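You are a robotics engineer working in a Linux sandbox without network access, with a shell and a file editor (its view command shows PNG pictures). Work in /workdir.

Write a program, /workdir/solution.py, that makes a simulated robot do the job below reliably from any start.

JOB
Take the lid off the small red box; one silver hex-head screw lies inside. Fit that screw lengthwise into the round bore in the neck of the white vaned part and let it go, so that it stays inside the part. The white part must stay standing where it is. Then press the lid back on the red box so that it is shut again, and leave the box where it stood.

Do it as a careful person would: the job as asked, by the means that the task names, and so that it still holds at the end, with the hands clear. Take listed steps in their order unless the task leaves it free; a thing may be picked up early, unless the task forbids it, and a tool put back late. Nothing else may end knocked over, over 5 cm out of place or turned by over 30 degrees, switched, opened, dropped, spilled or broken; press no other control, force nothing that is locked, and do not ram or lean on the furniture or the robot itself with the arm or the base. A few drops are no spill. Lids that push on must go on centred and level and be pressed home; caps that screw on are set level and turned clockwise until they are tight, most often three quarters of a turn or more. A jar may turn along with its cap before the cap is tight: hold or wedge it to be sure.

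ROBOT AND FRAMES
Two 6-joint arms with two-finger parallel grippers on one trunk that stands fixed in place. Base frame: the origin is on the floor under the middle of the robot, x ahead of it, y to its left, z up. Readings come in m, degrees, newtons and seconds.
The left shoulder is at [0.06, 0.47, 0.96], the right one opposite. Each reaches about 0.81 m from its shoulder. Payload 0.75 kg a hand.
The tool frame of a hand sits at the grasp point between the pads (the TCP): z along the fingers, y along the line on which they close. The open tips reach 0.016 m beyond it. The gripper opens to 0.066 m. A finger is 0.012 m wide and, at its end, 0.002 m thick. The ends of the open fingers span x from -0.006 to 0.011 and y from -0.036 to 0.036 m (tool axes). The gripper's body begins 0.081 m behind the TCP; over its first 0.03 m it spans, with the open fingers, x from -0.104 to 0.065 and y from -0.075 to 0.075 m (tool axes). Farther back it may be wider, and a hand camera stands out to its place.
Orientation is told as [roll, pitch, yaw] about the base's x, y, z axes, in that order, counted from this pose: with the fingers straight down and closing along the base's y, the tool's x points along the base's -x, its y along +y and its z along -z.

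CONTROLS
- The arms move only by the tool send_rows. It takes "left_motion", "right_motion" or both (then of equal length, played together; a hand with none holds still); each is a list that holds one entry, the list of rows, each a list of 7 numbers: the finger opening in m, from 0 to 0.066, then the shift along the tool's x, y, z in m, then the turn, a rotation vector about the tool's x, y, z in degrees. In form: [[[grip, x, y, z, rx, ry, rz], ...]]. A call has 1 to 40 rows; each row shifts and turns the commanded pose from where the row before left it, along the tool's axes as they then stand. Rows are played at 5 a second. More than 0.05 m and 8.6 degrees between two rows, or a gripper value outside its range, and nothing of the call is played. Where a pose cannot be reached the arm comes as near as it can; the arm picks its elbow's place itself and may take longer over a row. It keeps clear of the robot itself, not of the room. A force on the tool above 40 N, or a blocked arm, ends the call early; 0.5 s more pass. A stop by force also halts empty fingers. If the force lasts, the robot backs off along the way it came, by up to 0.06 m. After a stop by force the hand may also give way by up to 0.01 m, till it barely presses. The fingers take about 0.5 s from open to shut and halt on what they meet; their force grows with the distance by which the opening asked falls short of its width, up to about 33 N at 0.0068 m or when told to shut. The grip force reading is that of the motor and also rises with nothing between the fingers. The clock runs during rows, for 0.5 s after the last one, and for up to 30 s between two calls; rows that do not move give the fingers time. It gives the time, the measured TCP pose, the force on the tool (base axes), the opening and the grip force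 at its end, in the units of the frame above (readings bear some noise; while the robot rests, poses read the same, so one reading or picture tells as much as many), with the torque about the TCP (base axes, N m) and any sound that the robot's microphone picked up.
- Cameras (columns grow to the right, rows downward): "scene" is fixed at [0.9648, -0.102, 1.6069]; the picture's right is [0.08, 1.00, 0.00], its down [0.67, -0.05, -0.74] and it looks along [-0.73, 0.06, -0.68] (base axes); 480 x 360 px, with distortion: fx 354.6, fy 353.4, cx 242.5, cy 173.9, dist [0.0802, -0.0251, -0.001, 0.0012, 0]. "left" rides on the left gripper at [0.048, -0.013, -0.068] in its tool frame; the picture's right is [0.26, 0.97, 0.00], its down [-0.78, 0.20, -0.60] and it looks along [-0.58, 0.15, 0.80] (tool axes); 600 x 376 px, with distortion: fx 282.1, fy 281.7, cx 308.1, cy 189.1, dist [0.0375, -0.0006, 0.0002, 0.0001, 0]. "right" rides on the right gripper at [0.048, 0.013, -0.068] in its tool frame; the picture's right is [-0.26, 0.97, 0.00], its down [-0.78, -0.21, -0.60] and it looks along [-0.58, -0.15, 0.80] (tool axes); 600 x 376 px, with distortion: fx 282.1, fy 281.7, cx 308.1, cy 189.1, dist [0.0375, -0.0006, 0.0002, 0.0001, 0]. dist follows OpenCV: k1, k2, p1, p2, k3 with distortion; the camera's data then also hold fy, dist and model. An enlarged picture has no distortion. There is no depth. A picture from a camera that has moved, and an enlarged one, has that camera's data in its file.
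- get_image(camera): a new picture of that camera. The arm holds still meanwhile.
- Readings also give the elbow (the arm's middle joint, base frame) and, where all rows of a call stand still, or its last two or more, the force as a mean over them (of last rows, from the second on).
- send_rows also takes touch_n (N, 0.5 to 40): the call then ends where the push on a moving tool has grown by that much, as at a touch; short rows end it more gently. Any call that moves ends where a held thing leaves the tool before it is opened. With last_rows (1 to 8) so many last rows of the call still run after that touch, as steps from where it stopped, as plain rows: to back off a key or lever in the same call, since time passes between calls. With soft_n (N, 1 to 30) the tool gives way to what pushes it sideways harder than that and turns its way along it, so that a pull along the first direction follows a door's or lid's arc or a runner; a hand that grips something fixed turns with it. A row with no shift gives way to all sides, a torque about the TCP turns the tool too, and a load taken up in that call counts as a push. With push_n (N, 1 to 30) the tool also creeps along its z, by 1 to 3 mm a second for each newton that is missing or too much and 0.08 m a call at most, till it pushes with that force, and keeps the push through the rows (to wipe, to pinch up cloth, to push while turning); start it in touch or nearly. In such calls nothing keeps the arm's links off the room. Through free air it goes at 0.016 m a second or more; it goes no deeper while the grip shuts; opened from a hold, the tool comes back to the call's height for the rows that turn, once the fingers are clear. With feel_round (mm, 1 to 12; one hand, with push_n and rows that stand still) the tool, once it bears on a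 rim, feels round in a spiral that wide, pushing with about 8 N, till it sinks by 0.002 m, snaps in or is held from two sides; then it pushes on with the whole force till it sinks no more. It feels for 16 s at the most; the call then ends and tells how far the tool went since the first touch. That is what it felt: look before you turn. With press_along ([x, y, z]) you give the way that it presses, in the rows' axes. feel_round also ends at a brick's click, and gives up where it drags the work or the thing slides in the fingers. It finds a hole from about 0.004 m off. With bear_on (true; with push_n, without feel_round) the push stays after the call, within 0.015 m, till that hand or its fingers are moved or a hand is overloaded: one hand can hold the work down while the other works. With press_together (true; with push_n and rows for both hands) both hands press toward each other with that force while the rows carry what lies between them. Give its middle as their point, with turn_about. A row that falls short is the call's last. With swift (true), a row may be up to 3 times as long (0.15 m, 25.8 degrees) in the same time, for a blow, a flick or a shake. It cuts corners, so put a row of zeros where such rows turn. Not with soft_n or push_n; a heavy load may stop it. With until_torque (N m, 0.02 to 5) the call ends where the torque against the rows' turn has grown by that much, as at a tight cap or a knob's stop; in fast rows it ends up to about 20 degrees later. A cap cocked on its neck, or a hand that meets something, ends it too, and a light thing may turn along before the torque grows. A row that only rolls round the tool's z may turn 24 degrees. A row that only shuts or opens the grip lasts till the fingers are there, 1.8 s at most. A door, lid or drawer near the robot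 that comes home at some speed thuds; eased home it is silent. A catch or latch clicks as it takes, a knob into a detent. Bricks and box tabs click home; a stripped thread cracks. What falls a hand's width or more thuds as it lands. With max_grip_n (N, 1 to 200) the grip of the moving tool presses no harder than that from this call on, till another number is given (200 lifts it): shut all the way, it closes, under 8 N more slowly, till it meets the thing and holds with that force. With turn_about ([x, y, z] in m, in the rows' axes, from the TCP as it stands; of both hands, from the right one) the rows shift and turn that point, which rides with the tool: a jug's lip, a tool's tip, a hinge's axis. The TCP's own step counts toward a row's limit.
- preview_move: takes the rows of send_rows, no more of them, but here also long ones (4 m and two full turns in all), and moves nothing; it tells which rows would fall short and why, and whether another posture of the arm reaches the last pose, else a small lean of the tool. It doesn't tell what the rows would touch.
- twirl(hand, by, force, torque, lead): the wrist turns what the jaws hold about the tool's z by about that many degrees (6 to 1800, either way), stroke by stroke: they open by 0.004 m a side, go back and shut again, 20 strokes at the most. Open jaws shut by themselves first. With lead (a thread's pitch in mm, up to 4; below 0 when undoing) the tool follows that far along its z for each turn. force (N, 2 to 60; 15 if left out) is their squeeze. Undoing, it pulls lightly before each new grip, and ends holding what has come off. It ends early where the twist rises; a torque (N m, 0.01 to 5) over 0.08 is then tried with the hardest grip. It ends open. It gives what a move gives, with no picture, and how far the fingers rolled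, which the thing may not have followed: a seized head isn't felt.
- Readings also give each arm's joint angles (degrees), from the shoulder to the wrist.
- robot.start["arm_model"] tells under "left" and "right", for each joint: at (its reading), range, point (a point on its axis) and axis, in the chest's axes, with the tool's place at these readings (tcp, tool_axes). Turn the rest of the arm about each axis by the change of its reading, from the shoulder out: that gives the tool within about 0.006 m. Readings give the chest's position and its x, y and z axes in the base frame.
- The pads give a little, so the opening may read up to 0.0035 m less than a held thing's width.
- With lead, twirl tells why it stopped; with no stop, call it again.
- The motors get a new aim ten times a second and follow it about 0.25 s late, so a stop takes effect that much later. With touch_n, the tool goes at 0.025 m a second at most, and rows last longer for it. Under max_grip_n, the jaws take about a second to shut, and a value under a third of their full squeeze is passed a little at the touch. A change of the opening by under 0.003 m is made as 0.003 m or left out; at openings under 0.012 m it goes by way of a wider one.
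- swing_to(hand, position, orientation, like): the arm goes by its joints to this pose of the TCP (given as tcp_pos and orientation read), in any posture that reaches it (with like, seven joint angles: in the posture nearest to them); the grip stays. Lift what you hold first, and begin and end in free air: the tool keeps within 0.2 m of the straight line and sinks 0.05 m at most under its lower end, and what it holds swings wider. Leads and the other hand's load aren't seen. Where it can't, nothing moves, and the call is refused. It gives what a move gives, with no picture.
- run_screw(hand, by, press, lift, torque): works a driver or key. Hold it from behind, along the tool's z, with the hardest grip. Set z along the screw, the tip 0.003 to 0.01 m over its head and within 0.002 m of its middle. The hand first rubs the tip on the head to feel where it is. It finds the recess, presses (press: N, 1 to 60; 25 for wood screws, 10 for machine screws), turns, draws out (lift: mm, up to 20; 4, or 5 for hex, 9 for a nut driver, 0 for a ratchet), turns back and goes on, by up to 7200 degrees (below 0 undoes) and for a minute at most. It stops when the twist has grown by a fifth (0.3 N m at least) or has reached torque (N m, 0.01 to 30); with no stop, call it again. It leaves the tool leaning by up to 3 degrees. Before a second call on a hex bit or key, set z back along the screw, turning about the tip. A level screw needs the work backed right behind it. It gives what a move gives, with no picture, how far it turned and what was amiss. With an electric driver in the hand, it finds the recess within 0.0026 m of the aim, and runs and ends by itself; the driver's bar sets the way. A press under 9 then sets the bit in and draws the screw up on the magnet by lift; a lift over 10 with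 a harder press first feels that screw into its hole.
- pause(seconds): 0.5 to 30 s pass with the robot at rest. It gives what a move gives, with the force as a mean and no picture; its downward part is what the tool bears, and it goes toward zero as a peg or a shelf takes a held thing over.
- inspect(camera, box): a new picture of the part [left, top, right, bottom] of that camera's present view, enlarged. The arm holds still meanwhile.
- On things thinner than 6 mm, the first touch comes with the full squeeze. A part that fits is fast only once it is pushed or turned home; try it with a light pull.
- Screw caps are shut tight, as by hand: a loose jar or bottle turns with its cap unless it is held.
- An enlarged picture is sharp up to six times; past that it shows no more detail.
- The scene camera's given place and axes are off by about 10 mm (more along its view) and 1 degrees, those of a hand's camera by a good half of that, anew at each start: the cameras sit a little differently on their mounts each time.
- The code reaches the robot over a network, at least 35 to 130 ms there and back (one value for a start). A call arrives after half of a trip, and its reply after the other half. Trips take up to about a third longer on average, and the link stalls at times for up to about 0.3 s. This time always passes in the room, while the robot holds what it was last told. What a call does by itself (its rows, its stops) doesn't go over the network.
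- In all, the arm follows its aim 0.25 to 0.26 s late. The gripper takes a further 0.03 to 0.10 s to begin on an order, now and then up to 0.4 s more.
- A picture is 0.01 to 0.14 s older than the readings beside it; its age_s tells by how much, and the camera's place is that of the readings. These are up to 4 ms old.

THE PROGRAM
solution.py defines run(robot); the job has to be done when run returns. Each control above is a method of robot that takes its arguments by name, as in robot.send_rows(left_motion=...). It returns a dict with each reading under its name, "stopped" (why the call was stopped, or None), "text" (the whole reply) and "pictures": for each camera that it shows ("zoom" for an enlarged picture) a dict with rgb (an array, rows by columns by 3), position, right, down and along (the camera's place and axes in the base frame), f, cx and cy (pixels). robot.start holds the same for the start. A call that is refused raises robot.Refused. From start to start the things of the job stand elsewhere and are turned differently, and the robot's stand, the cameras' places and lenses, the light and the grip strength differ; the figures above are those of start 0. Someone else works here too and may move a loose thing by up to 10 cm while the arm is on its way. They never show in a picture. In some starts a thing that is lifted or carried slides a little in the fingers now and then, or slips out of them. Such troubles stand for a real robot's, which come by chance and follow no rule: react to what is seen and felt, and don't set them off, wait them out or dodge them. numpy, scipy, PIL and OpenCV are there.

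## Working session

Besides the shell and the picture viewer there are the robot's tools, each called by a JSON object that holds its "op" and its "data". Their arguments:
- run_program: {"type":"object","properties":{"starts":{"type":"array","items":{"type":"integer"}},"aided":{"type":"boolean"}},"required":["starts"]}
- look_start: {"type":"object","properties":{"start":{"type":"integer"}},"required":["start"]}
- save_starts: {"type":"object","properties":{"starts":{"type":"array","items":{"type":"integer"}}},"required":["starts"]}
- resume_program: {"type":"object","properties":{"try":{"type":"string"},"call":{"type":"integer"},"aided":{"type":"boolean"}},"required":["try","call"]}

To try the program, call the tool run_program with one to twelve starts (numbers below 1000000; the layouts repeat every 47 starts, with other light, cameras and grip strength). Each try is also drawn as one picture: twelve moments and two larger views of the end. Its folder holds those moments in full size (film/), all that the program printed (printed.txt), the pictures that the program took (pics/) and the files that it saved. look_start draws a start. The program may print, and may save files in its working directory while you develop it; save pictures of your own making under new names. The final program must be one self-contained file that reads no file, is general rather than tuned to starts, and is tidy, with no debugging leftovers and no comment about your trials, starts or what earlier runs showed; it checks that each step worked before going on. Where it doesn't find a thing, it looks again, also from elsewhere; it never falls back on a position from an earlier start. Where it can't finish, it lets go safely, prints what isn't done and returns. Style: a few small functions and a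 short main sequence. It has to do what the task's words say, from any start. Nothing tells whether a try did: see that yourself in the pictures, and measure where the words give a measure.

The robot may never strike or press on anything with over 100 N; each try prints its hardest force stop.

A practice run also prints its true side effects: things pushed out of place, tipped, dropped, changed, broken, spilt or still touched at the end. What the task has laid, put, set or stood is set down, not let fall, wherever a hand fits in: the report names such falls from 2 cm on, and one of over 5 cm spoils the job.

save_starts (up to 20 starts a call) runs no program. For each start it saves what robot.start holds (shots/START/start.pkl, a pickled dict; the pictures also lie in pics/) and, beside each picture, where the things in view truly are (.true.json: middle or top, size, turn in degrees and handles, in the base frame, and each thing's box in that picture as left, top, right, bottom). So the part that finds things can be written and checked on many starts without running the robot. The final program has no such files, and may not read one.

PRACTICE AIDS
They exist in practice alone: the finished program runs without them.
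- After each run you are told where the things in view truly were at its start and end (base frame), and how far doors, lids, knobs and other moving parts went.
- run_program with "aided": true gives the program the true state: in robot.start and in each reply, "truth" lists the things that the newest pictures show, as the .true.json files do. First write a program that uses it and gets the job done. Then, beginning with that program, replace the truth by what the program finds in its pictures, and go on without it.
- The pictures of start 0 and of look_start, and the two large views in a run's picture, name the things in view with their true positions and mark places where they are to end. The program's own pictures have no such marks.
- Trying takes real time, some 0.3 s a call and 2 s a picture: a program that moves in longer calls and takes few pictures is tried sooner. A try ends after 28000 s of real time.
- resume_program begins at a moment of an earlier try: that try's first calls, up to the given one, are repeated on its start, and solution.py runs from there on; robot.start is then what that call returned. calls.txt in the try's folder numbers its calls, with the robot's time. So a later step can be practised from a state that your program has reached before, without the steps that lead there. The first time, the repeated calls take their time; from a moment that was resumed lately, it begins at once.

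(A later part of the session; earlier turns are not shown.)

```bash
cd /workdir; cat dev/src/b_see.py
```

```text
# ---------------------------------------------------------------- the red box and its lid

def slab(half_x, half_y, radius, heights):
    """The corners of an upright block with rounded vertical edges."""
    angles = np.linspace(0, np.pi / 2, 4)
    corner = np.c_[half_x + radius * (np.cos(angles) - 1), half_y + radius * (np.sin(angles) - 1)]
    return np.array([[sx * x, sy * y, z] for (x, y), sx, sy, z in product(corner, (1, -1), (1, -1), heights)])


OPEN_BOX = [np.vstack([slab(*BOX[:2], 0.006, (0.002, BOX[2])), slab(*BOX[:2] - 0.0012, 0.006, (0,))])]
LOOSE_LID = [slab(*LID[:2], 0.001, (0, LID[2])), slab(*HANDLE[:2], 0.002, (LID[2], HANDLE[2] - 0.0005))]
SHUT_BOX = OPEN_BOX + [part + BOX[2] * Z for part in LOOSE_LID]


def redness(view):
    """How red each pixel is once the colour cast is taken out, and the mask of the red ones."""
    rgb = cv2.GaussianBlur(view.rgb, (0, 0), 0.7)
    plain = rgb[(rgb.max(2) < 1.7 * rgb.min(2)) & (rgb[..., 1] > 25)]
    if len(plain) > 500:
        rgb = rgb / np.median(plain / plain[:, 1:2], axis=0)
    red = rgb[..., 0] - rgb[..., 1]
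    mask = (red > 0.36 * rgb[..., 0]) & (red > 14) & (rgb[..., 0] > 1.15 * rgb[..., 2])
    return red, cv2.morphologyEx(mask.astype(np.uint8), cv2.MORPH_OPEN, np.ones((3, 3), np.uint8))


def red_patches(view, hidden=()):
    """Each sizeable red patch: its convex hull, and those points of its outline that are true edges."""
    (red, mask), clear, patches = redness(view), view.clear(hidden), []
    for contour in cv2.findContours(mask * clear, cv2.RETR_EXTERNAL, cv2.CHAIN_APPROX_NONE)[0]:
        if cv2.contourArea(contour) < 400:
            continue
        hull, pixels = cv2.convexHull(contour), contour[:, 0].astype(float)
        normals = -normals_of(np.roll(pixels, -3, 0) - np.roll(pixels, 3, 0))
        probes = pixels[:, None] + normals[:, None] * np.arange(-3, 3.1, 0.25)[:, None]
        levels = sample(red, probes)
        inside = np.clip((levels - levels[:, -1:]) / (levels[:, :1] - levels[:, -1:] + 1e-6), 0, 1).mean(1)
        edge = pixels + normals * (6.25 * inside - 3.125)[:, None]
        dent = np.array([cv2.pointPolygonTest(hull, tuple(p), True) for p in pixels])
        good = (sample(clear, probes[:, -1], 0) > 0) & (dent < 0.04 * np.sqrt(cv2.contourArea(hull)))
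        if good.sum() > 30:
            patches.append((hull[:, 0], edge[good][::1 + good.sum() // 150]))
    return patches


def outline_misses(view, camera, pixels, shape):
    """Signed distances in pixels from the silhouette of a shape, seen from a camera pose in its frame."""
    misses = []
    for part in shape:
        corners = view.project(part, camera)
        hull = corners[cv2.convexHull(corners.astype(np.float32), returnPoints=False)[:, 0]]
        normals = normals_of(np.roll(hull, -1, 0) - hull)
        misses.append((pixels @ normals.T - (hull * normals).sum(1)).max(1))
    return np.min(misses, 0)


def robust_fit(misses, x, spread, scales):
    first = x
    for scale in scales:
        x = least_squares(lambda y: np.r_[misses(y), scale * np.tanh((y - first) / spread / 3) * 3], x,
                          loss="cauchy", f_scale=scale, x_scale=spread, max_nfev=20).x
    return x


def fit_red(sightings, shape, pose):
    """Fit the place of a red thing together with the joint errors of the arms that saw it.
    Gives its pose, those errors, and by how many pixels the worst of the outlines misses."""
    hands = list(dict.fromkeys(view.hand for view, _ in sightings))
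    errors = lambda x: dict(zip(hands, x[3:].reshape(-1, 6)))
    place = lambda x: standing(*x[:3], pose[2, 3])

    def misses(x):
        return [outline_misses(view, inv(place(x)) @ view.hand.fk(view.q + errors(x)[view.hand]) @ view.hand.camera,
                               pixels, shape) for view, pixels in sightings]

    x = robust_fit(lambda x: np.concatenate(misses(x)), np.r_[pose[:2, 3], yaw_of(pose), np.ravel([h.usual_error for h in hands])],
                   np.r_[0.03, 0.03, 15, [0.02] * 6 * len(hands)], (20, 5, 2, 0.7))
    return place(x), errors(x), max(np.percentile(np.abs(m), 70) for m in misses(x))


def recognise(view, shape, near=None, hidden=()):
    """The pose, joint errors and edge points of the red patch that has this shape; None if there is none."""
    corners, fits = np.vstack(shape), []
    for hull, pixels in red_patches(view, hidden):
        middle = view.onto(hull, TABLE + corners[:, 2].mean()).mean(0)
        if norm(middle - (view.pose if near is None else near)[:3, 3]) > (0.8 if near is None else 0.16):
            continue
        for yaw in (0, 60, -60):
            pose, errors, miss = fit_red([(view, pixels)], shape, standing(*middle[:2], yaw + (0 if near is None else yaw_of(near))))
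            seen = view.project(apply(pose, corners), view.hand.fk(view.q + errors[view.hand]) @ view.hand.camera)
            share = cv2.contourArea(hull) / cv2.contourArea(cv2.convexHull(seen.astype(np.float32)))
            if miss < 1.2 and 0.6 < share < 1.15 and np.abs(errors[view.hand] - view.hand.usual_error).max() < 0.12:
                fits.append((miss, pose, errors[view.hand], pixels))
                if miss < 0.5:
                    break
    return min(fits, key=lambda fit: fit[0])[1:] if fits else None


def fit_held_lid(view, expected):
    """The lid's pose in the frame of the hand that holds it."""
    patches = red_patches(view)
    if not patches:
        raise Trouble("the lid is not in the hand")
    pixels = max(patches, key=lambda patch: cv2.contourArea(patch[0]))[1]
    grasp = frame(position=HANDLE[2] / 2 * Z)
    place = lambda x: expected @ grasp @ frame(cv2.Rodrigues(x[3:])[0], x[:3]) @ inv(grasp)
    misses = lambda x: outline_misses(view, inv(place(x)) @ view.hand.camera, pixels, LOOSE_LID[:1])
    x = robust_fit(misses, np.zeros(6), np.array([0.004, 0.003, 0.004, 0.04, 0.08, 0.08]), (20, 5, 2, 0.7))
    note("held lid", x[:3] * 1e3, np.degrees(x[3:]), np.percentile(np.abs(misses(x)), [50, 70, 90]))  # dbg
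    if np.median(np.abs(misses(x))) > 1.5:
        raise Trouble("the lid is not in the hand")
    return place(x)


def find_screw(view, floor, mask):
    """The pose of the bright, screw-sized streak within a mask, lying at this height; its head is toward +y."""
    light = cv2.GaussianBlur(view.rgb.min(2), (0, 0), 0.8)
    if mask.sum() < 500:
        return None
    bright = ((light > 1.5 * np.median(light[mask]) + 12) & mask).astype(np.uint8)
    count, labels = cv2.connectedComponents(cv2.morphologyEx(bright, cv2.MORPH_CLOSE, np.ones((7, 7))))
    found = []
    for label in range(1, count):
        points = view.onto(np.argwhere(labels == label)[:, ::-1], floor + HEAD / 2)[:, :2]
        if len(points) > 60:
            axes = np.linalg.svd(points - points.mean(0), full_matrices=False)[2]
            along, across = axes @ points.T
            low, high = np.percentile(along, [0.5, 99.5])
            breadth = np.ptp(np.percentile(across, [2, 98]))
            note("   streak", round(high - low, 4), round(breadth, 4), len(points))  # dbg
            if abs(high - low - SCREW) < 0.014 and 0.004 < breadth < 0.026:
                middle = np.array([(low + high) / 2, np.median(across)]) @ axes
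                head = axes[0] * np.sign(across[along > (low + high) / 2].std() - across[along < (low + high) / 2].std())
                found.append((abs(high - low - SCREW), standing(*middle, np.degrees(np.arctan2(-head[0], head[1])), floor)))
    return min(found, key=lambda item: item[0])[1] if found else None


def screw_in_bore(view, mouth):
    """Whether a view from straight above shows the screw's bright end in the dark depth of the bore."""
    light = cv2.GaussianBlur(view.grey, (0, 0), 1.0)
    depth = mouth - 0.1 * Z + grid((-0.005, -0.005), (0.0051, 0.0051), 0.001).reshape(-1, 1, 3)
    middle, wall = (sample(light, view.project(depth + circle(radius, 0, 12))) for radius in (0.004, 0.014))
    ratio = np.log((np.median(middle, 1) + 5) / (np.median(wall, 1) + 5))
    note("   bore", round(ratio.min(), 2), round(ratio.max(), 2), np.median(middle), np.median(wall))  # dbg
    return ratio.max() > -ratio.min()


# ---------------------------------------------------------------- the white part and the bench

def circle(radius, z, count=36):
    angles = np.linspace(0, 2 * np.pi, count, endpoint=False)
    return np.c_[radius * np.cos(angles), radius * np.sin(angles), np.full(count, z)]


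def grid(low, high, gap):
    xs, ys = np.meshgrid(np.arange(low[0], high[0], gap), np.arange(low[1], high[1], gap), indexing="ij")
    return np.dstack([xs, ys, np.zeros_like(xs)])


def spot_mouth(view, around, span, hidden):
    """The likeliest place of the white part's mouth in a view, and how well it stands out there."""
    places, clear = grid(around[:2] - span, around[:2] + span, 0.003).reshape(-1, 1, 3), view.clear(hidden)
    places = places[sample(clear, view.project(places[:, 0] + PART_TOP * Z), 0) > 0]
    if len(places) == 0:
        return around, 0
    light = np.log(cv2.GaussianBlur(view.rgb.min(2), (0, 0), 1.2) + 15)
    light = np.where(clear, light - np.median(light[clear]), 0)
    ring = lambda image, radius, z: sample(image, view.project(places + circle(radius, z, 16)))
    rim = ring(light, (NECK + BORE) / 2, PART_TOP)
    edges = sum(np.minimum(rim - ring(light, radius, PART_TOP), 0.4).mean(1) for radius in (BORE - 0.005, NECK + 0.005))
    foot = np.median(ring(light, 0.035, TABLE + 0.075) + 1 - ring(clear, 0.035, TABLE + 0.075), 1)
    score = edges * np.maximum(np.minimum(np.median(rim, 1), foot + 0.4), 0)
    return places[score.argmax(), 0] + PART_TOP * Z, score.max()


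def find_mouth(view, around, span, hidden=()):
    """The middle of the bore's mouth, from the two edges of its bright rim; None if it does not show."""
    def contour(x):
        pixels = [view.project(x + circle(radius, 0, 60)) for radius in (BORE, NECK)]
        normals = [side * normals_of(np.roll(p, -1, 0) - np.roll(p, 1, 0)) for p, side in zip(pixels, (-1, 1))]
        return np.vstack(pixels), np.vstack(normals)

    mouth, score = spot_mouth(view, around, span, hidden)
    if score < 0.15:
        span < 0.2 and note("   no mouth", round(score, 2))  # dbg
        return None
    mouth, share = fit_edges(view.grey, view.clear(hidden), contour, mouth, np.array([0.02, 0.02, 0.008]))
    note("   mouth", mouth * 1e3, round(score, 2), round(share, 2))  # dbg
    return mouth if share > 0.45 and abs(mouth[2] - PART_TOP) < 0.025 else None


CELL = 0.005
BENCH = grid((0.1, -0.6), (0.8, 0.65), CELL) + TABLE * Z


def bare_bench(view, seeds, box):
    """Which cells of BENCH a view shows as the smooth surface that runs round the seed points, or as the box."""
    soft = cv2.GaussianBlur(np.log(view.grey + 20), (0, 0), 1.2)
    smooth = (np.hypot(*np.gradient(soft)) < 0.012) & view.clear()
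    labels = cv2.connectedComponents(cv2.erode(smooth.astype(np.uint8), np.ones((3, 3))))[1]
    votes = np.bincount(sample(labels, view.project(seeds), 0).astype(int))
    bench = np.isin(labels, [label for label in np.flatnonzero(votes >= 6) if label]) | view.covered(box) & view.clear()
    return sample(cv2.dilate(bench.astype(np.uint8), np.ones((7, 7))), view.project(BENCH), 0) > 0


def map_bench(views, box, mouth):
    """Two maps of distances: to whatever is not bare bench, and to the large unknown things that stand on it."""
    seeds = np.vstack([box[:3, 3] + circle(0.08, 0), [p for p in circle(0.07, TABLE) + mouth * [1, 1, 0] if p[0] > mouth[0]]])
    bare = np.any([bare_bench(view, seeds, apply(box, np.vstack(SHUT_BOX))) for view in views], 0)
    wider_than = lambda mask, size: cv2.morphologyEx(mask.astype(np.uint8), cv2.MORPH_OPEN, cv2.getStructuringElement(
        cv2.MORPH_ELLIPSE, (int(size / CELL),) * 2)) > 0
    taken = wider_than(~bare, 0.016)
    tall = wider_than(taken & (np.cumsum(bare, 0) > 4) & (norm(BENCH[..., :2] - mouth[:2], axis=2) > 0.08), 0.056)
    return [CELL * distance_transform_edt(~mask) for mask in (taken, tall)]


def lookup(distances, points):
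    return map_coordinates(distances, ((points[:, :2] - BENCH[0, 0, :2]) / CELL).T, order=0, mode="nearest")


# ---------------------------------------------------------------- calibration

FINGER_EDGES = np.array([[[17.5, 22.35, -30], [7.98, 2.14, 17.19]], [[7.98, -0.07, 17.19], [-1.85, -0.07, 17.19]],
                         [[-1.85, -0.07, 17.19], [-22.52, 5.62, -40]]]) / 1000


def calibrate_camera(hand, views):
    """Find how the camera really sits on the hand, from the silhouette of the open fingers."""
    view, grey = views[0], np.max([v.grey for v in views], 0)
    points, ahead = [], []
    for side, ((a, b), count) in product((1, -1), zip(FINGER_EDGES + Y * OPEN / 2, (20, 6, 20))):
        line = np.linspace(a, b, count + 2)[1:-1] * [1, side, 1]
        points += list(line)
        ahead += list(line - side * 0.01 * (b - a) * [1, side, 1])
    camera = lambda x: shifted(hand.mount, x[:3]) @ frame(cv2.Rodrigues(x[3:])[0])

    def contour(x):
        pixels = view.project(points, camera(x))
        return pixels, normals_of(view.project(ahead, camera(x)) - pixels)

    grid = np.array(list(product(np.arange(-0.018, 0.0181, 0.0015), repeat=3)))
    pixels, normals = view.project(points - grid[:, None], hand.mount), contour(np.zeros(6))[1]
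    soft = cv2.GaussianBlur(np.log(grey + 10), (0, 0), 1.5)
    rise = np.clip(sample(soft, pixels + 2 * normals) - sample(soft, pixels - 2 * normals), -0.1, 0.4)
    x, share = fit_edges(grey, view.valid, contour, np.r_[grid[rise.mean(1).argmax()], 0, 0, 0], np.repeat([0.005, 0.006], 3))
    if share < 0.4:
        raise Trouble(f"the {hand.name} camera does not show its fingers")
    hand.camera = camera(x)
```

```bash
cd /workdir; cat dev/src/c_room.py dev/src/d_plan.py
```

```text
# ---------------------------------------------------------------- keeping clear

def shell(low, high, gap=0.012):
    """Points over the faces of a block."""
    axes = [np.linspace(a, b, int((b - a) / gap) + 2) for a, b in zip(low, high)]
    points = np.array(list(product(*axes)))
    return points[(np.isclose(points, low) | np.isclose(points, high)).any(1)]


def finger_points(width, sides=(1, -1)):
    z, knots = np.arange(0.016, -0.076, -0.005), [-0.075, -0.047, -0.03, -0.01, 0.016]
    xs = [np.interp(z, knots, v) for v in ([-0.02, -0.03, -0.021, -0.012, -0.003], [0.02, 0.03, 0.021, 0.014, 0.008])]
    ys = [np.interp(z, knots, v) + width / 2 for v in ([0.007, 0.006, 0.004, 0.002, 0], [0.027, 0.027, 0.022, 0.013, 0.002])]
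    return np.vstack([np.c_[x, side * y, z] for x, y, side in product(xs, ys, sides)])


GRIPPER = np.vstack([shell([-0.02, -0.075, -0.098], [0.02, 0.075, -0.075]),
                     shell([-0.105, -0.025, -0.137], [-0.058, 0.025, -0.093]),
                     shell([0.042, -0.03, -0.092], [0.065, 0.03, -0.062]),
                     shell([-0.038, -0.033, -0.23], [0.033, 0.033, -0.09], 0.018)])


FIXTURES = np.array([[[0.51, 0.12, 1.17], [9, 9, 9]],       # blocks of the room to keep out of: the scanner's leads,
                     [[0.57, 0.02, 1.05], [9, 9, 9]],       # the scanner,
                     [[0.42, -9, 0], [9, -0.40, 9]],        # the side wall of the booth,
                     [[-9, -9, 0], [0.2, 9, 0.83]]])        # and the robot's own stand
SLABS = {"box": np.array([LID[0], LID[1], BOX[2] + HANDLE[2]]), "lid": np.array([LID[0], LID[1], HANDLE[2]])}
POINTS = {"lid": shell(LID * [-1, -1, 0], LID, 0.02), None: np.zeros((0, 3)),
          "screw": shell([-HEAD / 2, -SCREW / 2, 0.002], [HEAD / 2, SCREW / 2, HEAD], 0.02)}
FOREARM = np.array([[radius * c, radius * s, along] for radius, (c, s, _), along in product([0.04], circle(1, 0, 8), np.arange(0, 0.25, 0.03))])


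@cache
def tool_points(width):
    return np.vstack([finger_points(width), GRIPPER])


def body(hand, q, width=None):
    """Points over an arm from the forearm to the fingertips."""
    points, axes = hand.pivots(q)
    across = np.cross(axes[2], axes[3])
    forearm = frame(np.c_[axes[2], across, axes[3] * np.sign(axes[3] @ (points[2] - points[4]))], points[4])
    return np.vstack([apply(hand.fk(q), tool_points(hand.grip if width is None else width)), apply(forearm, FOREARM)])


def outside(excess):
    """Signed distance from a solid, given how far each point lies beyond each of its faces."""
    return norm(np.maximum(excess, 0), axis=1) + np.minimum(excess.max(1), 0)


def from_block(points, pose, size):
    p = apply(inv(pose), points)
    return outside(np.c_[np.abs(p[:, :2]) - size[:2], p[:, 2] - size[2], -p[:, 2]]).min()


def from_part(points, mouth):
    """Clearance from the white part: a wide foot and a narrow neck."""
    return min(outside(np.c_[norm(points[:, :2] - mouth[:2], axis=1) - radius, points[:, 2] - mouth[2] + below]).min()
               for radius, below in ((0.05, 0.09), (NECK + 0.003, 0)))


class Cell:
    """The two hands, and what is known of the things on the bench."""

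    def __init__(self, robot):
        self.robot, self.hands = robot, [Hand(name, robot.start, self.call) for name in ("left", "right")]
        self.box = self.lid = self.mouth = self.home = self.free = self.tall = None
        self.shut, self.dice = True, np.random.default_rng(0)

    def call(self, control, **arguments):
        """Use one of the robot's controls; keep the readings, and note when the lid is heard to pop or snap."""
        try:
            reply = getattr(self.robot, control)(**arguments)
        except self.robot.Refused as refusal:
            raise Trouble(refusal) from None
        for hand in self.hands:
            if f"{hand.name}_tcp_pos" in reply:
                hand.read(reply)
        for sound in re.findall(r"pop|snap", "".join(re.findall(r"heard:.*", reply["text"]))):
            self.shut = sound == "snap"
        return reply

    def holding(self, thing):
        return next((hand for hand in self.hands if hand.thing == thing), None)

    def nearest_first(self, pose):
        return sorted(self.hands, key=lambda hand: norm(hand.points[1] - pose[:3, 3]))

    def other(self, hand):
        return self.hands[hand is self.hands[0]]

    def beside(self, hand, q=None):
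        """A function that gives the clearance of points from the other arm, as it stands or at a posture."""
        other = self.other(hand)
        tree = cKDTree(body(other, other.angles if q is None else q))
        return lambda points: tree.query(points, distance_upper_bound=0.06)[0].min() - 0.008

    def gap(self, points):
        """Clearance from the bench, the things that stand on it (but for the red ones) and what hangs over it."""
        above = points[:, 2] - PART_TOP
        gaps = [(points[:, 2] - TABLE).min() + 0.008] + [np.maximum(low - points, points - high).max(1).min() for low, high in FIXTURES]
        if self.tall is None:
            return min(*gaps, above.min())
        return min(*gaps, np.maximum(lookup(self.tall, points), above).min(), from_part(points, self.mouth))

    def red_gap(self, points):
        poses = {"box": self.box, "lid": self.lid}
        return min([from_block(points, pose, SLABS[name]) for name, pose in poses.items() if pose is not None], default=1)

    def room_for(self, pose, margin):
        """Whether the bench is bare under a box or lid at this pose."""
        points = apply(pose, POINTS["lid"])
        return lookup(self.free, points).min() > margin and from_part(points, self.mouth) > 0.02

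    def posture(self, hand, pose, width, margin=0.015, tips=True, beside=None):
        """Joint angles for a pose, if it is in reach with a bent wrist and clear of things; else None."""
        q = hand.posture(pose) if hand.reaches(pose) and self.gap(apply(pose, GRIPPER[::3])) > margin else None
        if q is None or abs(q[4]) < 0.25:
            return None
        points = body(hand, q, width)
        points = points if tips else points[norm(points - pose[:3, 3], axis=1) > 0.045]
        return q if min(self.gap(points), (beside or self.beside(hand))(points)) > margin else None


def home(hand):
    return frame(DOWN, (0.27, 0.36 * hand.side, 1.12))


def route(start, goal, free, dice, low, high):
    """Postures that lead from start to goal in straight, free pieces; sought at random between low and high."""
    clear = lambda a, b: all(map(free, np.linspace(a, b, int(np.abs(b - a).sum() / 0.07) + 2)[1:]))
    nearest = lambda ways, q: min(ways, key=lambda way: norm(way[-1] - q))
    trees, out, back = ([[start]], [[goal]]), [start], [goal]
    for attempt in range(800):
        if out and clear(out[-1], back[-1]):
            way, postures = out + back[::-1], [start]
            while len(way) > 1:
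                way = way[next(i for i in range(len(way) - 1, 0, -1) if i == 1 or clear(way[0], way[i])):]
                postures.append(way[0])
            return postures[1:]
        side, lure, out = attempt % 2, dice.uniform(low, high), None
        way = nearest(trees[side], lure)
        q = way[-1] + (lure - way[-1]) * min(1, dice.uniform(0.2, 0.9) / norm(lure - way[-1]))
        if clear(way[-1], q):
            trees[side].append(way + [q])
            out, back = (nearest(tree, q) for tree in trees)
    return None


def travel(cell, hand, goal):
    """Swing to a posture, by way of other postures where things are in the way."""
    if goal is None:
        raise Trouble(f"the {hand.name} hand does not reach")
    beside = cell.beside(hand)

    def gap(q):
        points = np.vstack([body(hand, q), apply(hand.fk(q), hand.load)])
        return min(cell.gap(points), cell.red_gap(points), beside(points))

    ends = [(hand.angles, gap(hand.angles)), (goal, max(gap(goal), 0.004))]
    free = lambda q: gap(q) > min(0.026, *(room - 0.003 + 0.025 * norm(q - end) for end, room in ends))
    span = np.array([hand.angles, goal, hand.posture(home(hand))])
    way = route(hand.angles, goal, free, cell.dice, np.maximum(span.min(0) - 0.35, hand.limits[:, 0] + 0.15),
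                np.minimum(span.max(0) + 0.25, hand.limits[:, 1] - 0.15))
    if way is None:
        raise Trouble(f"the {hand.name} hand has no clear way")
    len(way) > 1 and note("    route", hand.name, len(way))  # dbg
    hand.swing(*way)


def park(cell, hand):
    hand.error = hand.usual_error
    if distance(hand.pose, home(hand)) > 0.04:
        travel(cell, hand, hand.posture(home(hand)))
    hand.jaws(hand.grip if hand.thing else OPEN)


def view_pose(hand, rotation, target, length, laden=False):
    """The pose from which the camera sees a target at this distance: between the open fingers, or past a load."""
    ray = turn(X, 15 * hand.side) @ turn(Y, -14) @ Z if laden else turn(Y, -21) @ Z
    return frame(rotation, target - rotation @ (hand.camera[:3, 3] * [1, laden, 1] + length * ray))


def outlooks(cell, hand, target, lengths, height=TABLE):
    """Clear postures that keep the hand above a height and show a target, each with the camera's place."""
    found = []
    for azimuth, lean, roll in product((-30, 0, 30), (0, 20, 40, 55), (-50, 0, 50, -130, 130)):
        for length in lengths:
            pose = view_pose(hand, pointing(hand.azimuth(target) + azimuth, lean, roll), target, length, bool(hand.thing))
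            if hand.reaches(pose) and apply(pose, np.vstack([TIP, GRIPPER]))[:, 2].min() > height + 0.03:
                q = cell.posture(hand, pose, hand.grip, 0.03)
                if q is not None and cell.red_gap(body(hand, q)) > 0.03:
                    found.append((q, (pose @ hand.camera)[:3, 3]))
                    break
    return found

# ---------------------------------------------------------------- choosing poses

def first(items):
    return next((item for item in items if item is not None), None)


def lid_on(box):
    return shifted(box, BOX[2] * Z)


def handle_grips(cell, hand, *lids):
    """Ways to pinch the handle by its ends at all these poses of the lid, in its frame; the most upright first."""
    for lean, roll in product((0, 12, -12, 24, -24, 34, -34), (0, 180)):
        rotation = pointing(0, lean, roll)
        grip = tip_at(rotation, 0.0135 * Z + 0.008 * rotation[:, 2])
        if all(handle_posture(cell, hand, lid, grip) is not None for lid in lids):
            yield grip


def carrier(cell, *lids):
    """A hand, with its grip, that can take the lid to all these poses; None if there is none."""
    return first((hand, grip) for hand in cell.nearest_first(lids[0]) for grip in handle_grips(cell, hand, *lids))


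def handle_posture(cell, hand, lid, grip):
    """The posture for a grip on the handle, if the lid can also be looked at from just behind it."""
    pose = lid @ grip
    if cell.posture(hand, view_pose(hand, pose[:3, :3], lid[:3, 3] + 0.01 * Z * np.sign(TABLE + 0.02 - lid[2, 3]), 0.17), OPEN) is None:
        return None
    return cell.posture(hand, pose, OPEN, tips=False)


def wall_push(cell, hand, box, beside):
    """A pose in the box's frame that sets the shut fingers against an end wall, and that wall's inward normal."""
    for skew, end, lean, roll in product((0, 15, -15, 28, -28, 40, -40), (1, -1), (62, 54), (35, -35, 0, 60, -60, 85, -85)):
        inward = -end * Y
        push = tip_at(pointing(-90 * end + skew, lean, roll), -inward * (BOX[1] + 0.002) + 0.036 * Z)
        poses = [box @ shifted(push, -0.012 * inward), view_pose(hand, (box @ push)[:3, :3], apply(box, 0.035 * Z), 0.22), box @ push]
        if hand.reaches(poses[2], 0.56) and all(cell.posture(hand, pose, width, 0.014, beside=beside) is not None
                                                 for pose, width in zip(poses, (0, OPEN, 0))):
            return push, inward
    return None


def wall_gap(points):
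    """How far points in the box's frame keep inside its walls."""
    low = points[points[:, 2] < BOX[2] + 0.002]
    return (BOX[:2] - WALL - np.abs(low[:, :2])).min()


def screw_grips(screw, box=None):
    """Ways to pinch a lying screw across its shank, as tool poses in its frame, the best first."""
    ways = []
    for lean, roll, along in product((0, 8, -8, 16, -16, 28, -28), (0, 180), (-0.014, -0.006, 0.002, 0.008, 0.013)):
        side = 0 if box is None else np.degrees(np.arctan(apply(inv(screw) @ box, along * Y)[0] / 0.05))
        rotation = turn(Y, side) @ pointing(90, lean, roll)
        grip = tip_at(rotation, along * Y + (0.0085 + 0.002 * abs(side) / 20) * Z + 0.006 * rotation[:, 2])
        gap = 1 if box is None else wall_gap(apply(inv(box) @ screw @ grip, finger_points(PINCH)))
        if gap > -0.002:
            ways.append((min(gap, 0.003) - 0.1 * abs(along - 0.008) - 0.00002 * abs(lean + 8), grip))
    return [grip for _, grip in sorted(ways, key=lambda way: -way[0])]


def insertion(cell, hand, grip, ends=(1, -1)):
    """A tool pose, counted from the mouth, that holds a screw so gripped upright in the bore, and how deep.
    With end 1 the screw's tip is down, with -1 its head."""
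    at = lambda pose: shifted(pose, cell.mouth)
    for end, depth, skew in product(ends, (0.022, 0.014, 0.008), (20, -20, 40, -40, 0, 60, -60, 80, -80)):
        upright = frame(turn(X, 90 * end), (SCREW / 2 - depth) * Z) @ shifted(grip, -HEAD / 2 * Z)
        heading = np.degrees(np.arctan2(upright[1, 2], upright[0, 2]))
        pose = frame(turn(Z, hand.azimuth(cell.mouth) + skew - heading)) @ upright
        poses = [at(shifted(pose, (depth + 0.015) * Z)), mouth_view(hand, pose, cell.mouth)]
        if (pose[2, 2] < 0.01 and all(map(hand.reaches, poses)) and cell.posture(hand, at(pose), PINCH, 0.005) is not None
                and all(cell.posture(hand, p, 0.01) is not None for p in poses)):
            return pose, depth
    return None


def mouth_view(hand, pose, mouth):
    """The pose, turned like the given one or tipped down from it, from which the mouth is looked at."""
    lean = np.degrees(np.arccos(-pose[2, 2]))
    across = np.cross(Z, pose[:3, 2])
    rotation = turn(across / norm(across), max(lean - (68 if pose[2, 0] > 0 else 35), 0)) @ pose[:3, :3]
    return view_pose(hand, rotation, mouth, 0.18, True)


def screw_plan(cell, hand, screw, box, end=1):
    """A grip with which this hand can both take the screw and put it into the bore."""
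    for grip in screw_grips(screw, box):
        pose = screw @ grip
        target = screw[:3, 3] if box is None else apply(box, 0.035 * Z)
        poses = [shifted(pose, -0.06 * pose[:3, 2]), view_pose(hand, pose[:3, :3], target, 0.17)]
        if (end * grip[1, 2] < 0.01 and all(map(hand.reaches, poses)) and cell.posture(hand, pose, PINCH, 0.012, tips=False) is not None
                and all(cell.posture(hand, p, OPEN) is not None for p in poses) and insertion(cell, hand, grip, [end])):
            return grip
    return None


def opening_plan(cell, box):
    """For the box at this pose: the hand that takes the handle, its grip, and the other hand's push on the wall."""
    for lifter in cell.nearest_first(box):
        holder = cell.other(lifter)
        for grip in islice(handle_grips(cell, lifter, lid_on(box)), 3):
            push = wall_push(cell, holder, box, cell.beside(holder, lifter.posture(lid_on(box) @ grip)))
            if (push and lid_spot(cell, lifter, grip, box) is not None and any(
                    screw_plan(cell, hand, box @ frame(position=(0, 0.012, FLOOR)), box) is not None for hand in cell.hands)):
                return lifter, grip, *push
    return None


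def places_round(pose, gap, yaws):
    """Poses on the bench, in the order of how far they are shifted and turned from this one."""
    shifts = np.arange(-0.24, 0.241, gap)
    moves = sorted(product(shifts, shifts, yaws), key=lambda move: np.hypot(*move[:2]) + abs(move[2]) / 700)
    return (standing(pose[0, 3] + dx, pose[1, 3] + dy, yaw_of(pose) + yaw) for dx, dy, yaw in moves)


def working_place(cell):
    """The nearest place to which the box can be carried so that both hands can work on it."""
    for place in places_round(cell.box, 0.03, (0, 20, -20, 40, -40, 60, -60, 80, -80)):
        if (all(cell.room_for(pose, 0.004) for pose in steps(cell.box, place, 0.03, 30)[::-1])
                and carrier(cell, lid_on(place), lid_on(cell.box)) and opening_plan(cell, place)):
            return place
    raise Trouble("the two hands cannot both reach the box")


def lid_spot(cell, hand, grip, box):
    """A bare place near the box on which this hand can lay the lid; None if there is none."""
    for spot in places_round(box, 0.02, (0, 30, -30, 60, -60, 90, -90)):
        if (cell.room_for(spot, 0.008) and from_block(apply(spot, POINTS["lid"]), box, SLABS["box"]) > 0.028
                and from_block(apply(spot @ grip, finger_points(OPEN)), box, SLABS["box"]) > 0.02
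                and handle_posture(cell, hand, spot, grip) is not None):
            return spot
    return None
```

```bash
cd /workdir; cat dev/src/e_look.py dev/src/f_job.py
```

```text
# ---------------------------------------------------------------- looking for things

SWEEPS = ((0, 0.06), (0, 0.0), (15, 0.03))    # lean of the hand, and where a row of views begins


def sweep(cell, hand, lean, start):
    """Views of the bench from a row of places above it."""
    views = []
    for y in start + 0.13 * np.arange(3):
        travel(cell, hand, hand.posture(frame(pointing(0, lean), (0.28, y * hand.side, 1.09))))
        views.append(hand.look())
    park(cell, hand)
    return views


def spread_out(choices, count):
    """So many of the outlooks, as unlike each other as can be."""
    chosen = sorted(choices, key=lambda choice: norm(choice[0][[3, 5]]))[:1]
    while chosen and len(chosen) < min(count, len(choices)):
        chosen.append(max(choices, key=lambda c: min(norm((c[0] - d[0]) * [2, 2, 2, 1, 1, 0.5]) for d in chosen)))
    return [posture for posture, _ in chosen]


def calibrate_arms(cell, box):
    """Find the errors of the joint readings from views of the box; gives the box's pose and the views."""
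    sightings = []
    for hand in cell.hands:
        for posture in spread_out(outlooks(cell, hand, apply(box, 0.03 * Z), (0.22, 0.26, 0.3, 0.35, 0.4), PART_TOP), 5):
            travel(cell, hand, posture)
            view = hand.look()
            found = recognise(view, SHUT_BOX, box)
            sightings += [(view, found[2])] if found else []
        park(cell, hand)
    if min(sum(view.hand is hand for view, _ in sightings) for hand in cell.hands) < 2:
        raise Trouble("a hand does not get a good sight of the box")
    box, errors, miss = fit_red(sightings, SHUT_BOX, box)
    note("calibrated", len(sightings), round(miss, 2), *[np.degrees(e) for e in errors.values()])  # dbg
    if miss > 5:
        raise Trouble("the views of the box disagree")
    for hand in cell.hands:
        hand.error = hand.usual_error = errors[hand]
    return box, [view for view, _ in sightings]


def survey(cell):
    """Find the box and the white part, calibrate cameras and arms, and map the bench."""
    views, box = [], None
    for row in SWEEPS:
        for hand in cell.hands:
            views += sweep(cell, hand, *row)
            calibrate_camera(hand, [view for view in views if view.hand is hand])
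        if box is None:
            seen = max(filter(None, (recognise(view, SHUT_BOX) for view in views)), key=lambda found: len(found[2]), default=None)
            box, more = calibrate_arms(cell, seen[0]) if seen else (None, [])
        mouth = None if box is None else first(find_mouth(view, box[:3, 3], 0.45) for view in views[::-1])
        if mouth is not None:
            cell.box, cell.mouth = box, np.r_[mouth[:2], PART_TOP]
            cell.free, cell.tall = map_bench(views + more, box, mouth)
            return
    raise Trouble("the red box and the white part were not both found")


def search(cell, hand, target, spot, height=PART_TOP, cost=None):
    """What spot() finds in a view: first from outlooks on the target, then from all over the bench."""
    choices, hand.error = outlooks(cell, hand, target, (0.2, 0.25, 0.3, 0.36), height), hand.usual_error
    for posture in [min(choices, key=cost)[0]] * bool(cost and choices) + spread_out(choices, 2):
        travel(cell, hand, posture)
        found = spot(hand.look())
        if found is not None:
            return found
    park(cell, hand)
    lookers = [h for h in cell.hands if h.pose[2, 3] > PART_TOP]
    return first(spot(view) for row in SWEEPS for looker in lookers for view in sweep(cell, looker, *row))


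def in_the_way(cell, hand, name=None):
    """The bodies that may hide a thing from this hand's camera."""
    other, red = cell.other(hand), {"box": (cell.box, OPEN_BOX), "lid": (cell.lid, LOOSE_LID)}
    bodies = [apply(other.pose, points) for points in (finger_points(other.width, [1]), finger_points(other.width, [-1]), GRIPPER)]
    bodies += [apply(pose, np.vstack(shape)) for key, (pose, shape) in red.items() if name not in (None, key) and pose is not None]
    return bodies + [apply(hand.pose, hand.load)]


def check_part(cell, hand, near, within=0.12):
    """Before a hand takes up a posture near the white part, see that the part still stands where it did."""
    if near is None or from_part(body(hand, near), cell.mouth) > within:
        return
    mouth = search(cell, hand, cell.mouth, lambda view: find_mouth(view, cell.mouth, 0.14, in_the_way(cell, view.hand)),
                   cost=lambda choice: norm((choice[0] - near) * [2, 2, 2, 1, 1, 0.5]) + 3 * norm((choice[1] - cell.mouth)[:2]))
    if mouth is None:
        raise Trouble("the white part is not to be seen")
    if norm((mouth - cell.mouth)[:2]) > 0.022:
        cell.mouth = np.r_[mouth[:2], PART_TOP]
        raise Trouble("the white part has been moved")


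def locate(cell, hand, name, rotation, length):
    """Go close to the box or the lid, turned as the hand will work, and see just where it is from there."""
    known, shape = getattr(cell, name), LOOSE_LID if name == "lid" else SHUT_BOX if cell.shut else OPEN_BOX
    target, hand.error = apply(known, 0.01 * Z if name == "lid" else 0.035 * Z), hand.usual_error
    spot = lambda view: recognise(view, shape, known, in_the_way(cell, view.hand, name))
    travel(cell, hand, hand.posture(view_pose(hand, rotation, target, length)))
    close = spot(hand.look())
    found = close or search(cell, hand, target, spot)
    if found is None:
        raise Trouble(f"the {name} is not to be seen")
    twist = (yaw_of(inv(known) @ found[0]) + 90) % 180 - 90
    setattr(cell, name, standing(*found[0][:2, 3], yaw_of(known) + twist))
    note("  located", name, hand.name, (found[0] - known)[:2, 3] * 1e3, round(twist, 1), np.degrees(found[1] - hand.usual_error), off_truth(name, found[0]))  # dbg
    if not close or distance(found[0], known) > 0.035 or abs(twist) > 20:
        raise Trouble(f"the {name} is not where it was")
    hand.error = found[1]


def spot_screw(cell, view):
    """The screw's pose if this view shows it, in the open box or dropped on the bench."""
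    found = recognise(view, OPEN_BOX, cell.box, in_the_way(cell, view.hand, "box"))
    if found:
        cell.box, view.hand.error = found[:2]
        inside = [view.covered(apply(cell.box, slab(*BOX[:2] - WALL, 0.003, heights)), 0) for heights in ([BOX[2]], [FLOOR, HEAD])]
        screw = find_screw(view, TABLE + FLOOR, inside[0] & inside[1] & view.clear())
        if screw is not None:
            return screw
    places = view.onto(np.argwhere(np.ones_like(view.valid))[:, ::-1], TABLE)
    part = cell.mouth + np.vstack([circle(0.055, -0.16), circle(0.055, -0.085), circle(NECK + 0.005, 0)])
    hidden = in_the_way(cell, view.hand, "lid") + [part]
    return find_screw(view, TABLE, (lookup(cell.free, places) > 0.004).reshape(view.valid.shape) & view.clear(hidden))


def overhead(target):
    """A cost that prefers the outlooks straight above a target."""
    return lambda choice: norm((choice[1] - target) * [1, 1, 0.3])


def look_into_bore(cell, hand):
    """Whether the screw is seen in the bore, by a camera held over its axis."""
    poses = (view_pose(hand, pointing(hand.azimuth(cell.mouth) + skew, lean, roll), cell.mouth, 0.17)
             for lean, roll in ((-21, 0), (21, 180)) for skew in (0, 40, -40, 80, -80))
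    hand.error = hand.usual_error
    travel(cell, hand, first(cell.posture(hand, pose, OPEN) for pose in poses))
    for _ in range(3):
        view = hand.look()
        mouth = find_mouth(view, cell.mouth, 0.04)
        if mouth is None:
            return False
        aside = (mouth - view.pose[:3, 3]) * [1, 1, 0]
        if norm(aside) < 0.012:
            return screw_in_bore(view, mouth)
        hand.move(shifted(hand.pose, aside))
    return False

# ---------------------------------------------------------------- small moves

def withdraw(hand, length=0.06):
    """Draw the hand back along its fingers."""
    hand.move(shifted(hand.pose, -length * hand.pose[:3, 2]))


def pinch(hand, thing, grip, widths):
    hand.relax()
    hand.jaws(0)
    note("  gripped", thing, hand.width, state())  # dbg
    if not widths[0] < hand.width < widths[1]:
        raise Trouble(f"the fingers missed the {thing}")
    hand.thing, hand.hold = thing, inv(grip)


def let_go(hand, width=OPEN):
    hand.relax()
    hand.thing = None
    hand.jaws(width)
    withdraw(hand)


def take_handle(cell, hand, name, grip):
    """Pinch the handle of the shut box or of the loose lid by its ends."""
    goal = lambda: (cell.lid if name == "lid" else lid_on(cell.box)) @ grip
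    park(cell, cell.other(hand))
    check_part(cell, hand, hand.posture(goal()))
    locate(cell, hand, name, goal()[:3, :3], 0.17)
    hand.move(shifted(goal(), -0.03 * goal()[:3, 2]), trim=1)
    hand.move(goal(), 0.008, trim=2)
    note("  at handle", hand.name, (hand.pose - goal())[:3, 3] * 1e3)  # dbg
    pinch(hand, "lid", grip, 2 * HANDLE[1] + np.array([-0.005, 0.005]))
    cell.home = cell.box if cell.home is None else cell.home


def carry_box(cell, place):
    """Carry the shut box by its handle, just above the bench, to a new place."""
    plan = carrier(cell, lid_on(cell.box), lid_on(place))
    if plan is None:
        raise Trouble("no hand can carry the box to its place")
    hand, grip = plan
    note("carry", hand.name, (place - cell.box)[:2, 3] * 1e3, round(yaw_of(inv(cell.box) @ place)))  # dbg
    take_handle(cell, hand, "box", grip)
    goal = place @ inv(cell.box) @ hand.pose
    hand.move(shifted(hand.pose, 0.005 * Z), 0.005)
    hand.move(shifted(goal, 0.005 * Z), 0.012)
    hand.move(goal, 0.005, trim=1)
    cell.box = place
    let_go(hand)


def pry(cell, lifter, holder, inward):
    """With the lid held up by its handle, press fingertips on the wall and slide them up under the rim."""
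    apart = lambda: apply(holder.pose, TIP) - apply(lifter.pose, TIP)
    lifter.move(shifted(lifter.pose, 0.003 * Z))
    start, along = apart(), (holder.aim[:3, :3].T @ inward).tolist()
    a0 = lifter.pose[:3, 3]  # dbg
    note("  pry from", apply(inv(cell.box), apply(holder.pose, TIP)) * 1e3, state())  # dbg
    for force in (4, 6, 7, 8, 8, 8, 9, 9, 10, 10, 11, 12):
        path = [holder.ik(shifted(holder.aim, rise * Z), holder.q) for rise in (0.001, 0.002)]
        holder.play(path, push_n=force, press_along=along)
        note("  pry", force, "rel", (apart() - start) * 1e3, "A", (lifter.pose[:3, 3] - a0) * 1e3, state()[:70])  # dbg
        if not cell.shut or norm(apart() - start) > 0.02:
            break
    holder.aim = holder.fk(holder.q + holder.pushing(force * inward, apply(holder.pose, TIP)))


def pop_lid(cell):
    """One hand takes the lid's handle, the other pries at the box's end wall."""
    plan = opening_plan(cell, cell.box)
    if plan is None:
        carry_box(cell, working_place(cell))
        plan = opening_plan(cell, cell.box)
    if plan is None:
        raise Trouble("the two hands cannot both reach the box")
    (lifter, grip, push, inward), holder = plan, cell.other(plan[0])
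    note("plan", lifter.name, np.degrees(holder.posture(cell.box @ push)))  # dbg
    take_handle(cell, lifter, "box", grip)
    check_part(cell, holder, holder.posture(cell.box @ push))
    locate(cell, holder, "box", (cell.box @ push)[:3, :3], 0.22)
    push, inward = cell.box @ push, cell.box[:3, :3] @ inward
    holder.jaws(0)
    holder.move(shifted(push, -0.012 * inward), trim=1)
    holder.move(push, 0.005, trim=1)
    pry(cell, lifter, holder, inward)
    snapshot(cell, holder)  # dbg
    holder.move(shifted(push, -0.012 * inward), 0.01)
    if not cell.shut:
        lifter.move(shifted(lifter.pose, 0.02 * Z), 0.005)
    holder.settle(holder.q)
    note("  lifted", state())  # dbg
    park(cell, holder)
    if cell.shut:
        raise Trouble("the lid did not come off")


def lay_lid(cell, hand):
    """Lay the lid that a hand holds on a bare place of the bench."""
    hand.hold = fit_held_lid(hand.look(), hand.hold)
    grip, twist = inv(hand.hold), yaw_of(inv(cell.box) @ hand.pose @ hand.hold)
    spot = lid_spot(cell, hand, grip, cell.box @ frame(turn(Z, 180 * round(twist / 180))))
    if spot is None:
        raise Trouble("there is no bare place for the lid")
    travel(cell, hand, hand.posture(shifted(spot @ grip, 0.025 * Z)))
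    hand.move(shifted(spot @ grip, -0.002 * Z), 0.006)
    note("  lid laid", (spot - cell.box)[:2, 3] * 1e3, state())  # dbg
    cell.lid = spot
    let_go(hand)


def find_lid(cell):
    """Look for the lid after it has slipped from the fingers."""
    hand = cell.nearest_first(cell.box)[0]
    spot = lambda view: recognise(view, LOOSE_LID, None, in_the_way(cell, view.hand, "lid"))
    found = search(cell, hand, cell.box[:3, 3], spot)
    if found is None:
        raise Trouble("the lid is not to be seen")
    cell.lid = found[0]
    note("  found lid", off_truth("lid", cell.lid))  # dbg


def take_screw(cell):
    """Find the screw and pick it up by its shank."""
    looker, target = cell.nearest_first(cell.box)[0], apply(cell.box, 0.02 * Z)
    park(cell, cell.other(looker))
    screw = search(cell, looker, target, lambda view: spot_screw(cell, view), TABLE + 0.08, overhead(target))
    if screw is None:
        raise Trouble("the screw is not to be seen")
    box = cell.box if screw[2, 3] > TABLE + FLOOR / 2 else None
    note("screw", box is not None, (inv(cell.box) @ screw)[:2, 3] * 1e3, round(yaw_of(inv(cell.box) @ screw), 1), state())  # dbg
    for end, hand in product((1, -1), cell.nearest_first(screw)):
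        park(cell, cell.other(hand))
        grip = screw_plan(cell, hand, screw, box, end)
        if grip is not None:
            break
    else:
        raise Trouble("no hand can reach both the screw and the bore")
    check_part(cell, hand, hand.posture(screw @ grip))
    if box is None:
        travel(cell, hand, hand.posture(view_pose(hand, (screw @ grip)[:3, :3], screw[:3, 3], 0.17)))
        seen, screw = screw, spot_screw(cell, hand.look())
        if screw is None or distance(screw, seen) > 0.03 or abs(yaw_of(inv(seen) @ screw)) > 25:
            raise Trouble("the screw is not where it was")
    else:
        locate(cell, hand, "box", (screw @ grip)[:3, :3], 0.17)
        screw = cell.box @ inv(box) @ screw
    goal = screw @ grip
    hand.jaws(PINCH)
    hand.move(shifted(goal, -0.05 * goal[:3, 2]), trim=2)
    hand.move(goal, 0.006, trim=2)
    note("  at screw", hand.name, end, (hand.pose - goal)[:3, 3] * 1e3, state())  # dbg
    snapshot(cell, hand)  # dbg
    pinch(hand, "screw", grip, (0.005, 0.013))
    hand.move(shifted(hand.pose, 0.06 * Z), 0.01)


def drop_screw(cell, hand):
    """Lower the screw that a hand holds into the bore and let it go."""
    plan = insertion(cell, hand, inv(hand.hold))
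    if plan is None:
        raise Trouble("the hand does not reach the bore")
    pose, depth = plan
    outlook = hand.posture(mouth_view(hand, pose, cell.mouth))
    check_part(cell, hand, outlook, 1)
    travel(cell, hand, outlook)
    mouth = find_mouth(hand.look(), cell.mouth, 0.03, in_the_way(cell, hand))
    if mouth is None:
        raise Trouble("the bore is not to be seen")
    goal = shifted(pose, mouth)
    hand.move(shifted(goal, (depth + 0.012) * Z), trim=2)
    note("  over bore", depth, state())  # dbg
    hand.move(goal, 0.006, trim=1)
    note("  in bore", hand.width, (hand.pose - goal)[:3, 3] * 1e3, state())  # dbg
    snapshot(cell, hand)  # dbg
    if hand.thing is None or distance(hand.pose, goal) > 0.008:
        raise Trouble("the screw did not enter the bore")
    hand.relax()
    hand.thing = None
    hand.jaws(PINCH + 0.004)
    hand.move(shifted(hand.pose, 0.03 * Z))
    hand.jaws(OPEN)


def press_lid(cell):
    """Take the lid from the bench, centre it over the box and press till it snaps."""
    turns = [frame(turn(Z, 180 * round(yaw_of(inv(cell.box) @ cell.lid) / 180 + more))) for more in (0, 1)]
    plan = first(found and (*found, turned) for turned in turns for found in [carrier(cell, lid_on(cell.box) @ turned, cell.lid)])
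    if plan is None:
        raise Trouble("no hand reaches both the lid and the box")
    hand, grip, turned = plan
    park(cell, cell.other(hand))
    check_part(cell, hand, hand.posture(lid_on(cell.box) @ turned @ grip))
    locate(cell, hand, "box", (cell.box @ turned @ grip)[:3, :3], 0.17)
    seat, error_at_box = lid_on(cell.box) @ turned, hand.error
    take_handle(cell, hand, "lid", grip)
    cell.lid = None
    hand.move(shifted(hand.pose, 0.015 * Z), 0.008)
    hand.error = error_at_box
    travel(cell, hand, hand.posture(shifted(seat @ grip, 0.03 * Z)))
    hand.hold = fit_held_lid(hand.look(), hand.hold)
    goal = seat @ inv(hand.hold)
    hand.move(shifted(goal, 0.006 * Z), 0.008, trim=2)
    note("  over box", (hand.pose - goal)[:3, 3] * 1e3, state())  # dbg
    hand.move(goal, 0.004)
    rest = hand.q
    for force in (5, 9, 13, 18):
        hand.play([rest + hand.pushing(-force * Z, seat[:3, 3])] * 2)
        note("  press", force, state())  # dbg
        if cell.shut:
            return let_go(hand)
    raise Trouble("the lid did not snap on")


def recover(cell):
    """After a trouble, free the hands and draw them clear; a loose lid is laid down, the screw is kept."""
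    for hand in sorted(cell.hands, key=lambda hand: bool(hand.thing)):
        hand.settle(hand.q)
        if hand.thing == "lid" and cell.shut:
            hand.move(shifted(hand.pose, (TABLE + BOX[2] - (hand.pose @ hand.hold)[2, 3]) * Z), 0.004)
            let_go(hand)
        elif hand.thing and hand.pose[2, 3] < PART_TOP + 0.05:
            hand.move(shifted(hand.pose, 0.03 * Z), 0.008)
        elif hand.pose[2, 3] < TABLE + 0.07:
            let_go(hand, min(hand.width + 0.006, OPEN))
        if hand.thing == "lid":
            lay_lid(cell, hand)
        park(cell, hand)


# ---------------------------------------------------------------- the job

def take_lid_off(cell):
    if cell.shut:
        pop_lid(cell)
        lay_lid(cell, cell.holding("lid"))
    if cell.lid is None:
        find_lid(cell)


def fit_screw(cell):
    if cell.holding("screw") is None:
        take_screw(cell)
    hand = cell.holding("screw")
    drop_screw(cell, hand)
    seen = look_into_bore(cell, hand)
    note("  seen", seen, state())  # dbg
    park(cell, hand)


def put_lid_on(cell):
    if not cell.shut:
        if cell.lid is None:
            find_lid(cell)
        press_lid(cell)


def put_box_back(cell):
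    for _ in range(2):
        hand, grip = carrier(cell, lid_on(cell.box)) or (cell.nearest_first(cell.box)[0], frame(DOWN))
        locate(cell, hand, "box", (cell.box @ grip)[:3, :3], 0.17)
        twist = (yaw_of(inv(cell.box) @ cell.home) + 90) % 180 - 90
        if distance(cell.box, cell.home) < 0.01 and abs(twist) < 5:
            return
        carry_box(cell, standing(*cell.home[:2, 3], yaw_of(cell.box) + twist))


def persist(cell, step, attempts=6):
    """Try a step till it works; gives whether it did."""
    for _ in range(attempts):
        try:
            step(cell)
            note("done", step.__name__, state())  # dbg
            return True
        except Trouble as trouble:
            print(f"{step.__name__}: {trouble}")
            note("    ", state())  # dbg
        for _ in range(3):
            try:
                recover(cell)
                break
            except Trouble as trouble:
                print(f"recover: {trouble}")
    return False


def run(robot):
    robot = watch(robot)  # dbg
    cell = Cell(robot)
    for hand in cell.hands:
        hand.settle(hand.posture(home(hand)))
    for step in (survey, take_lid_off, fit_screw, put_lid_on, put_box_back):
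        if not persist(cell, step):
            print("Not done:", step.__name__)
            break
    for hand in cell.hands:
        park(cell, hand)
```

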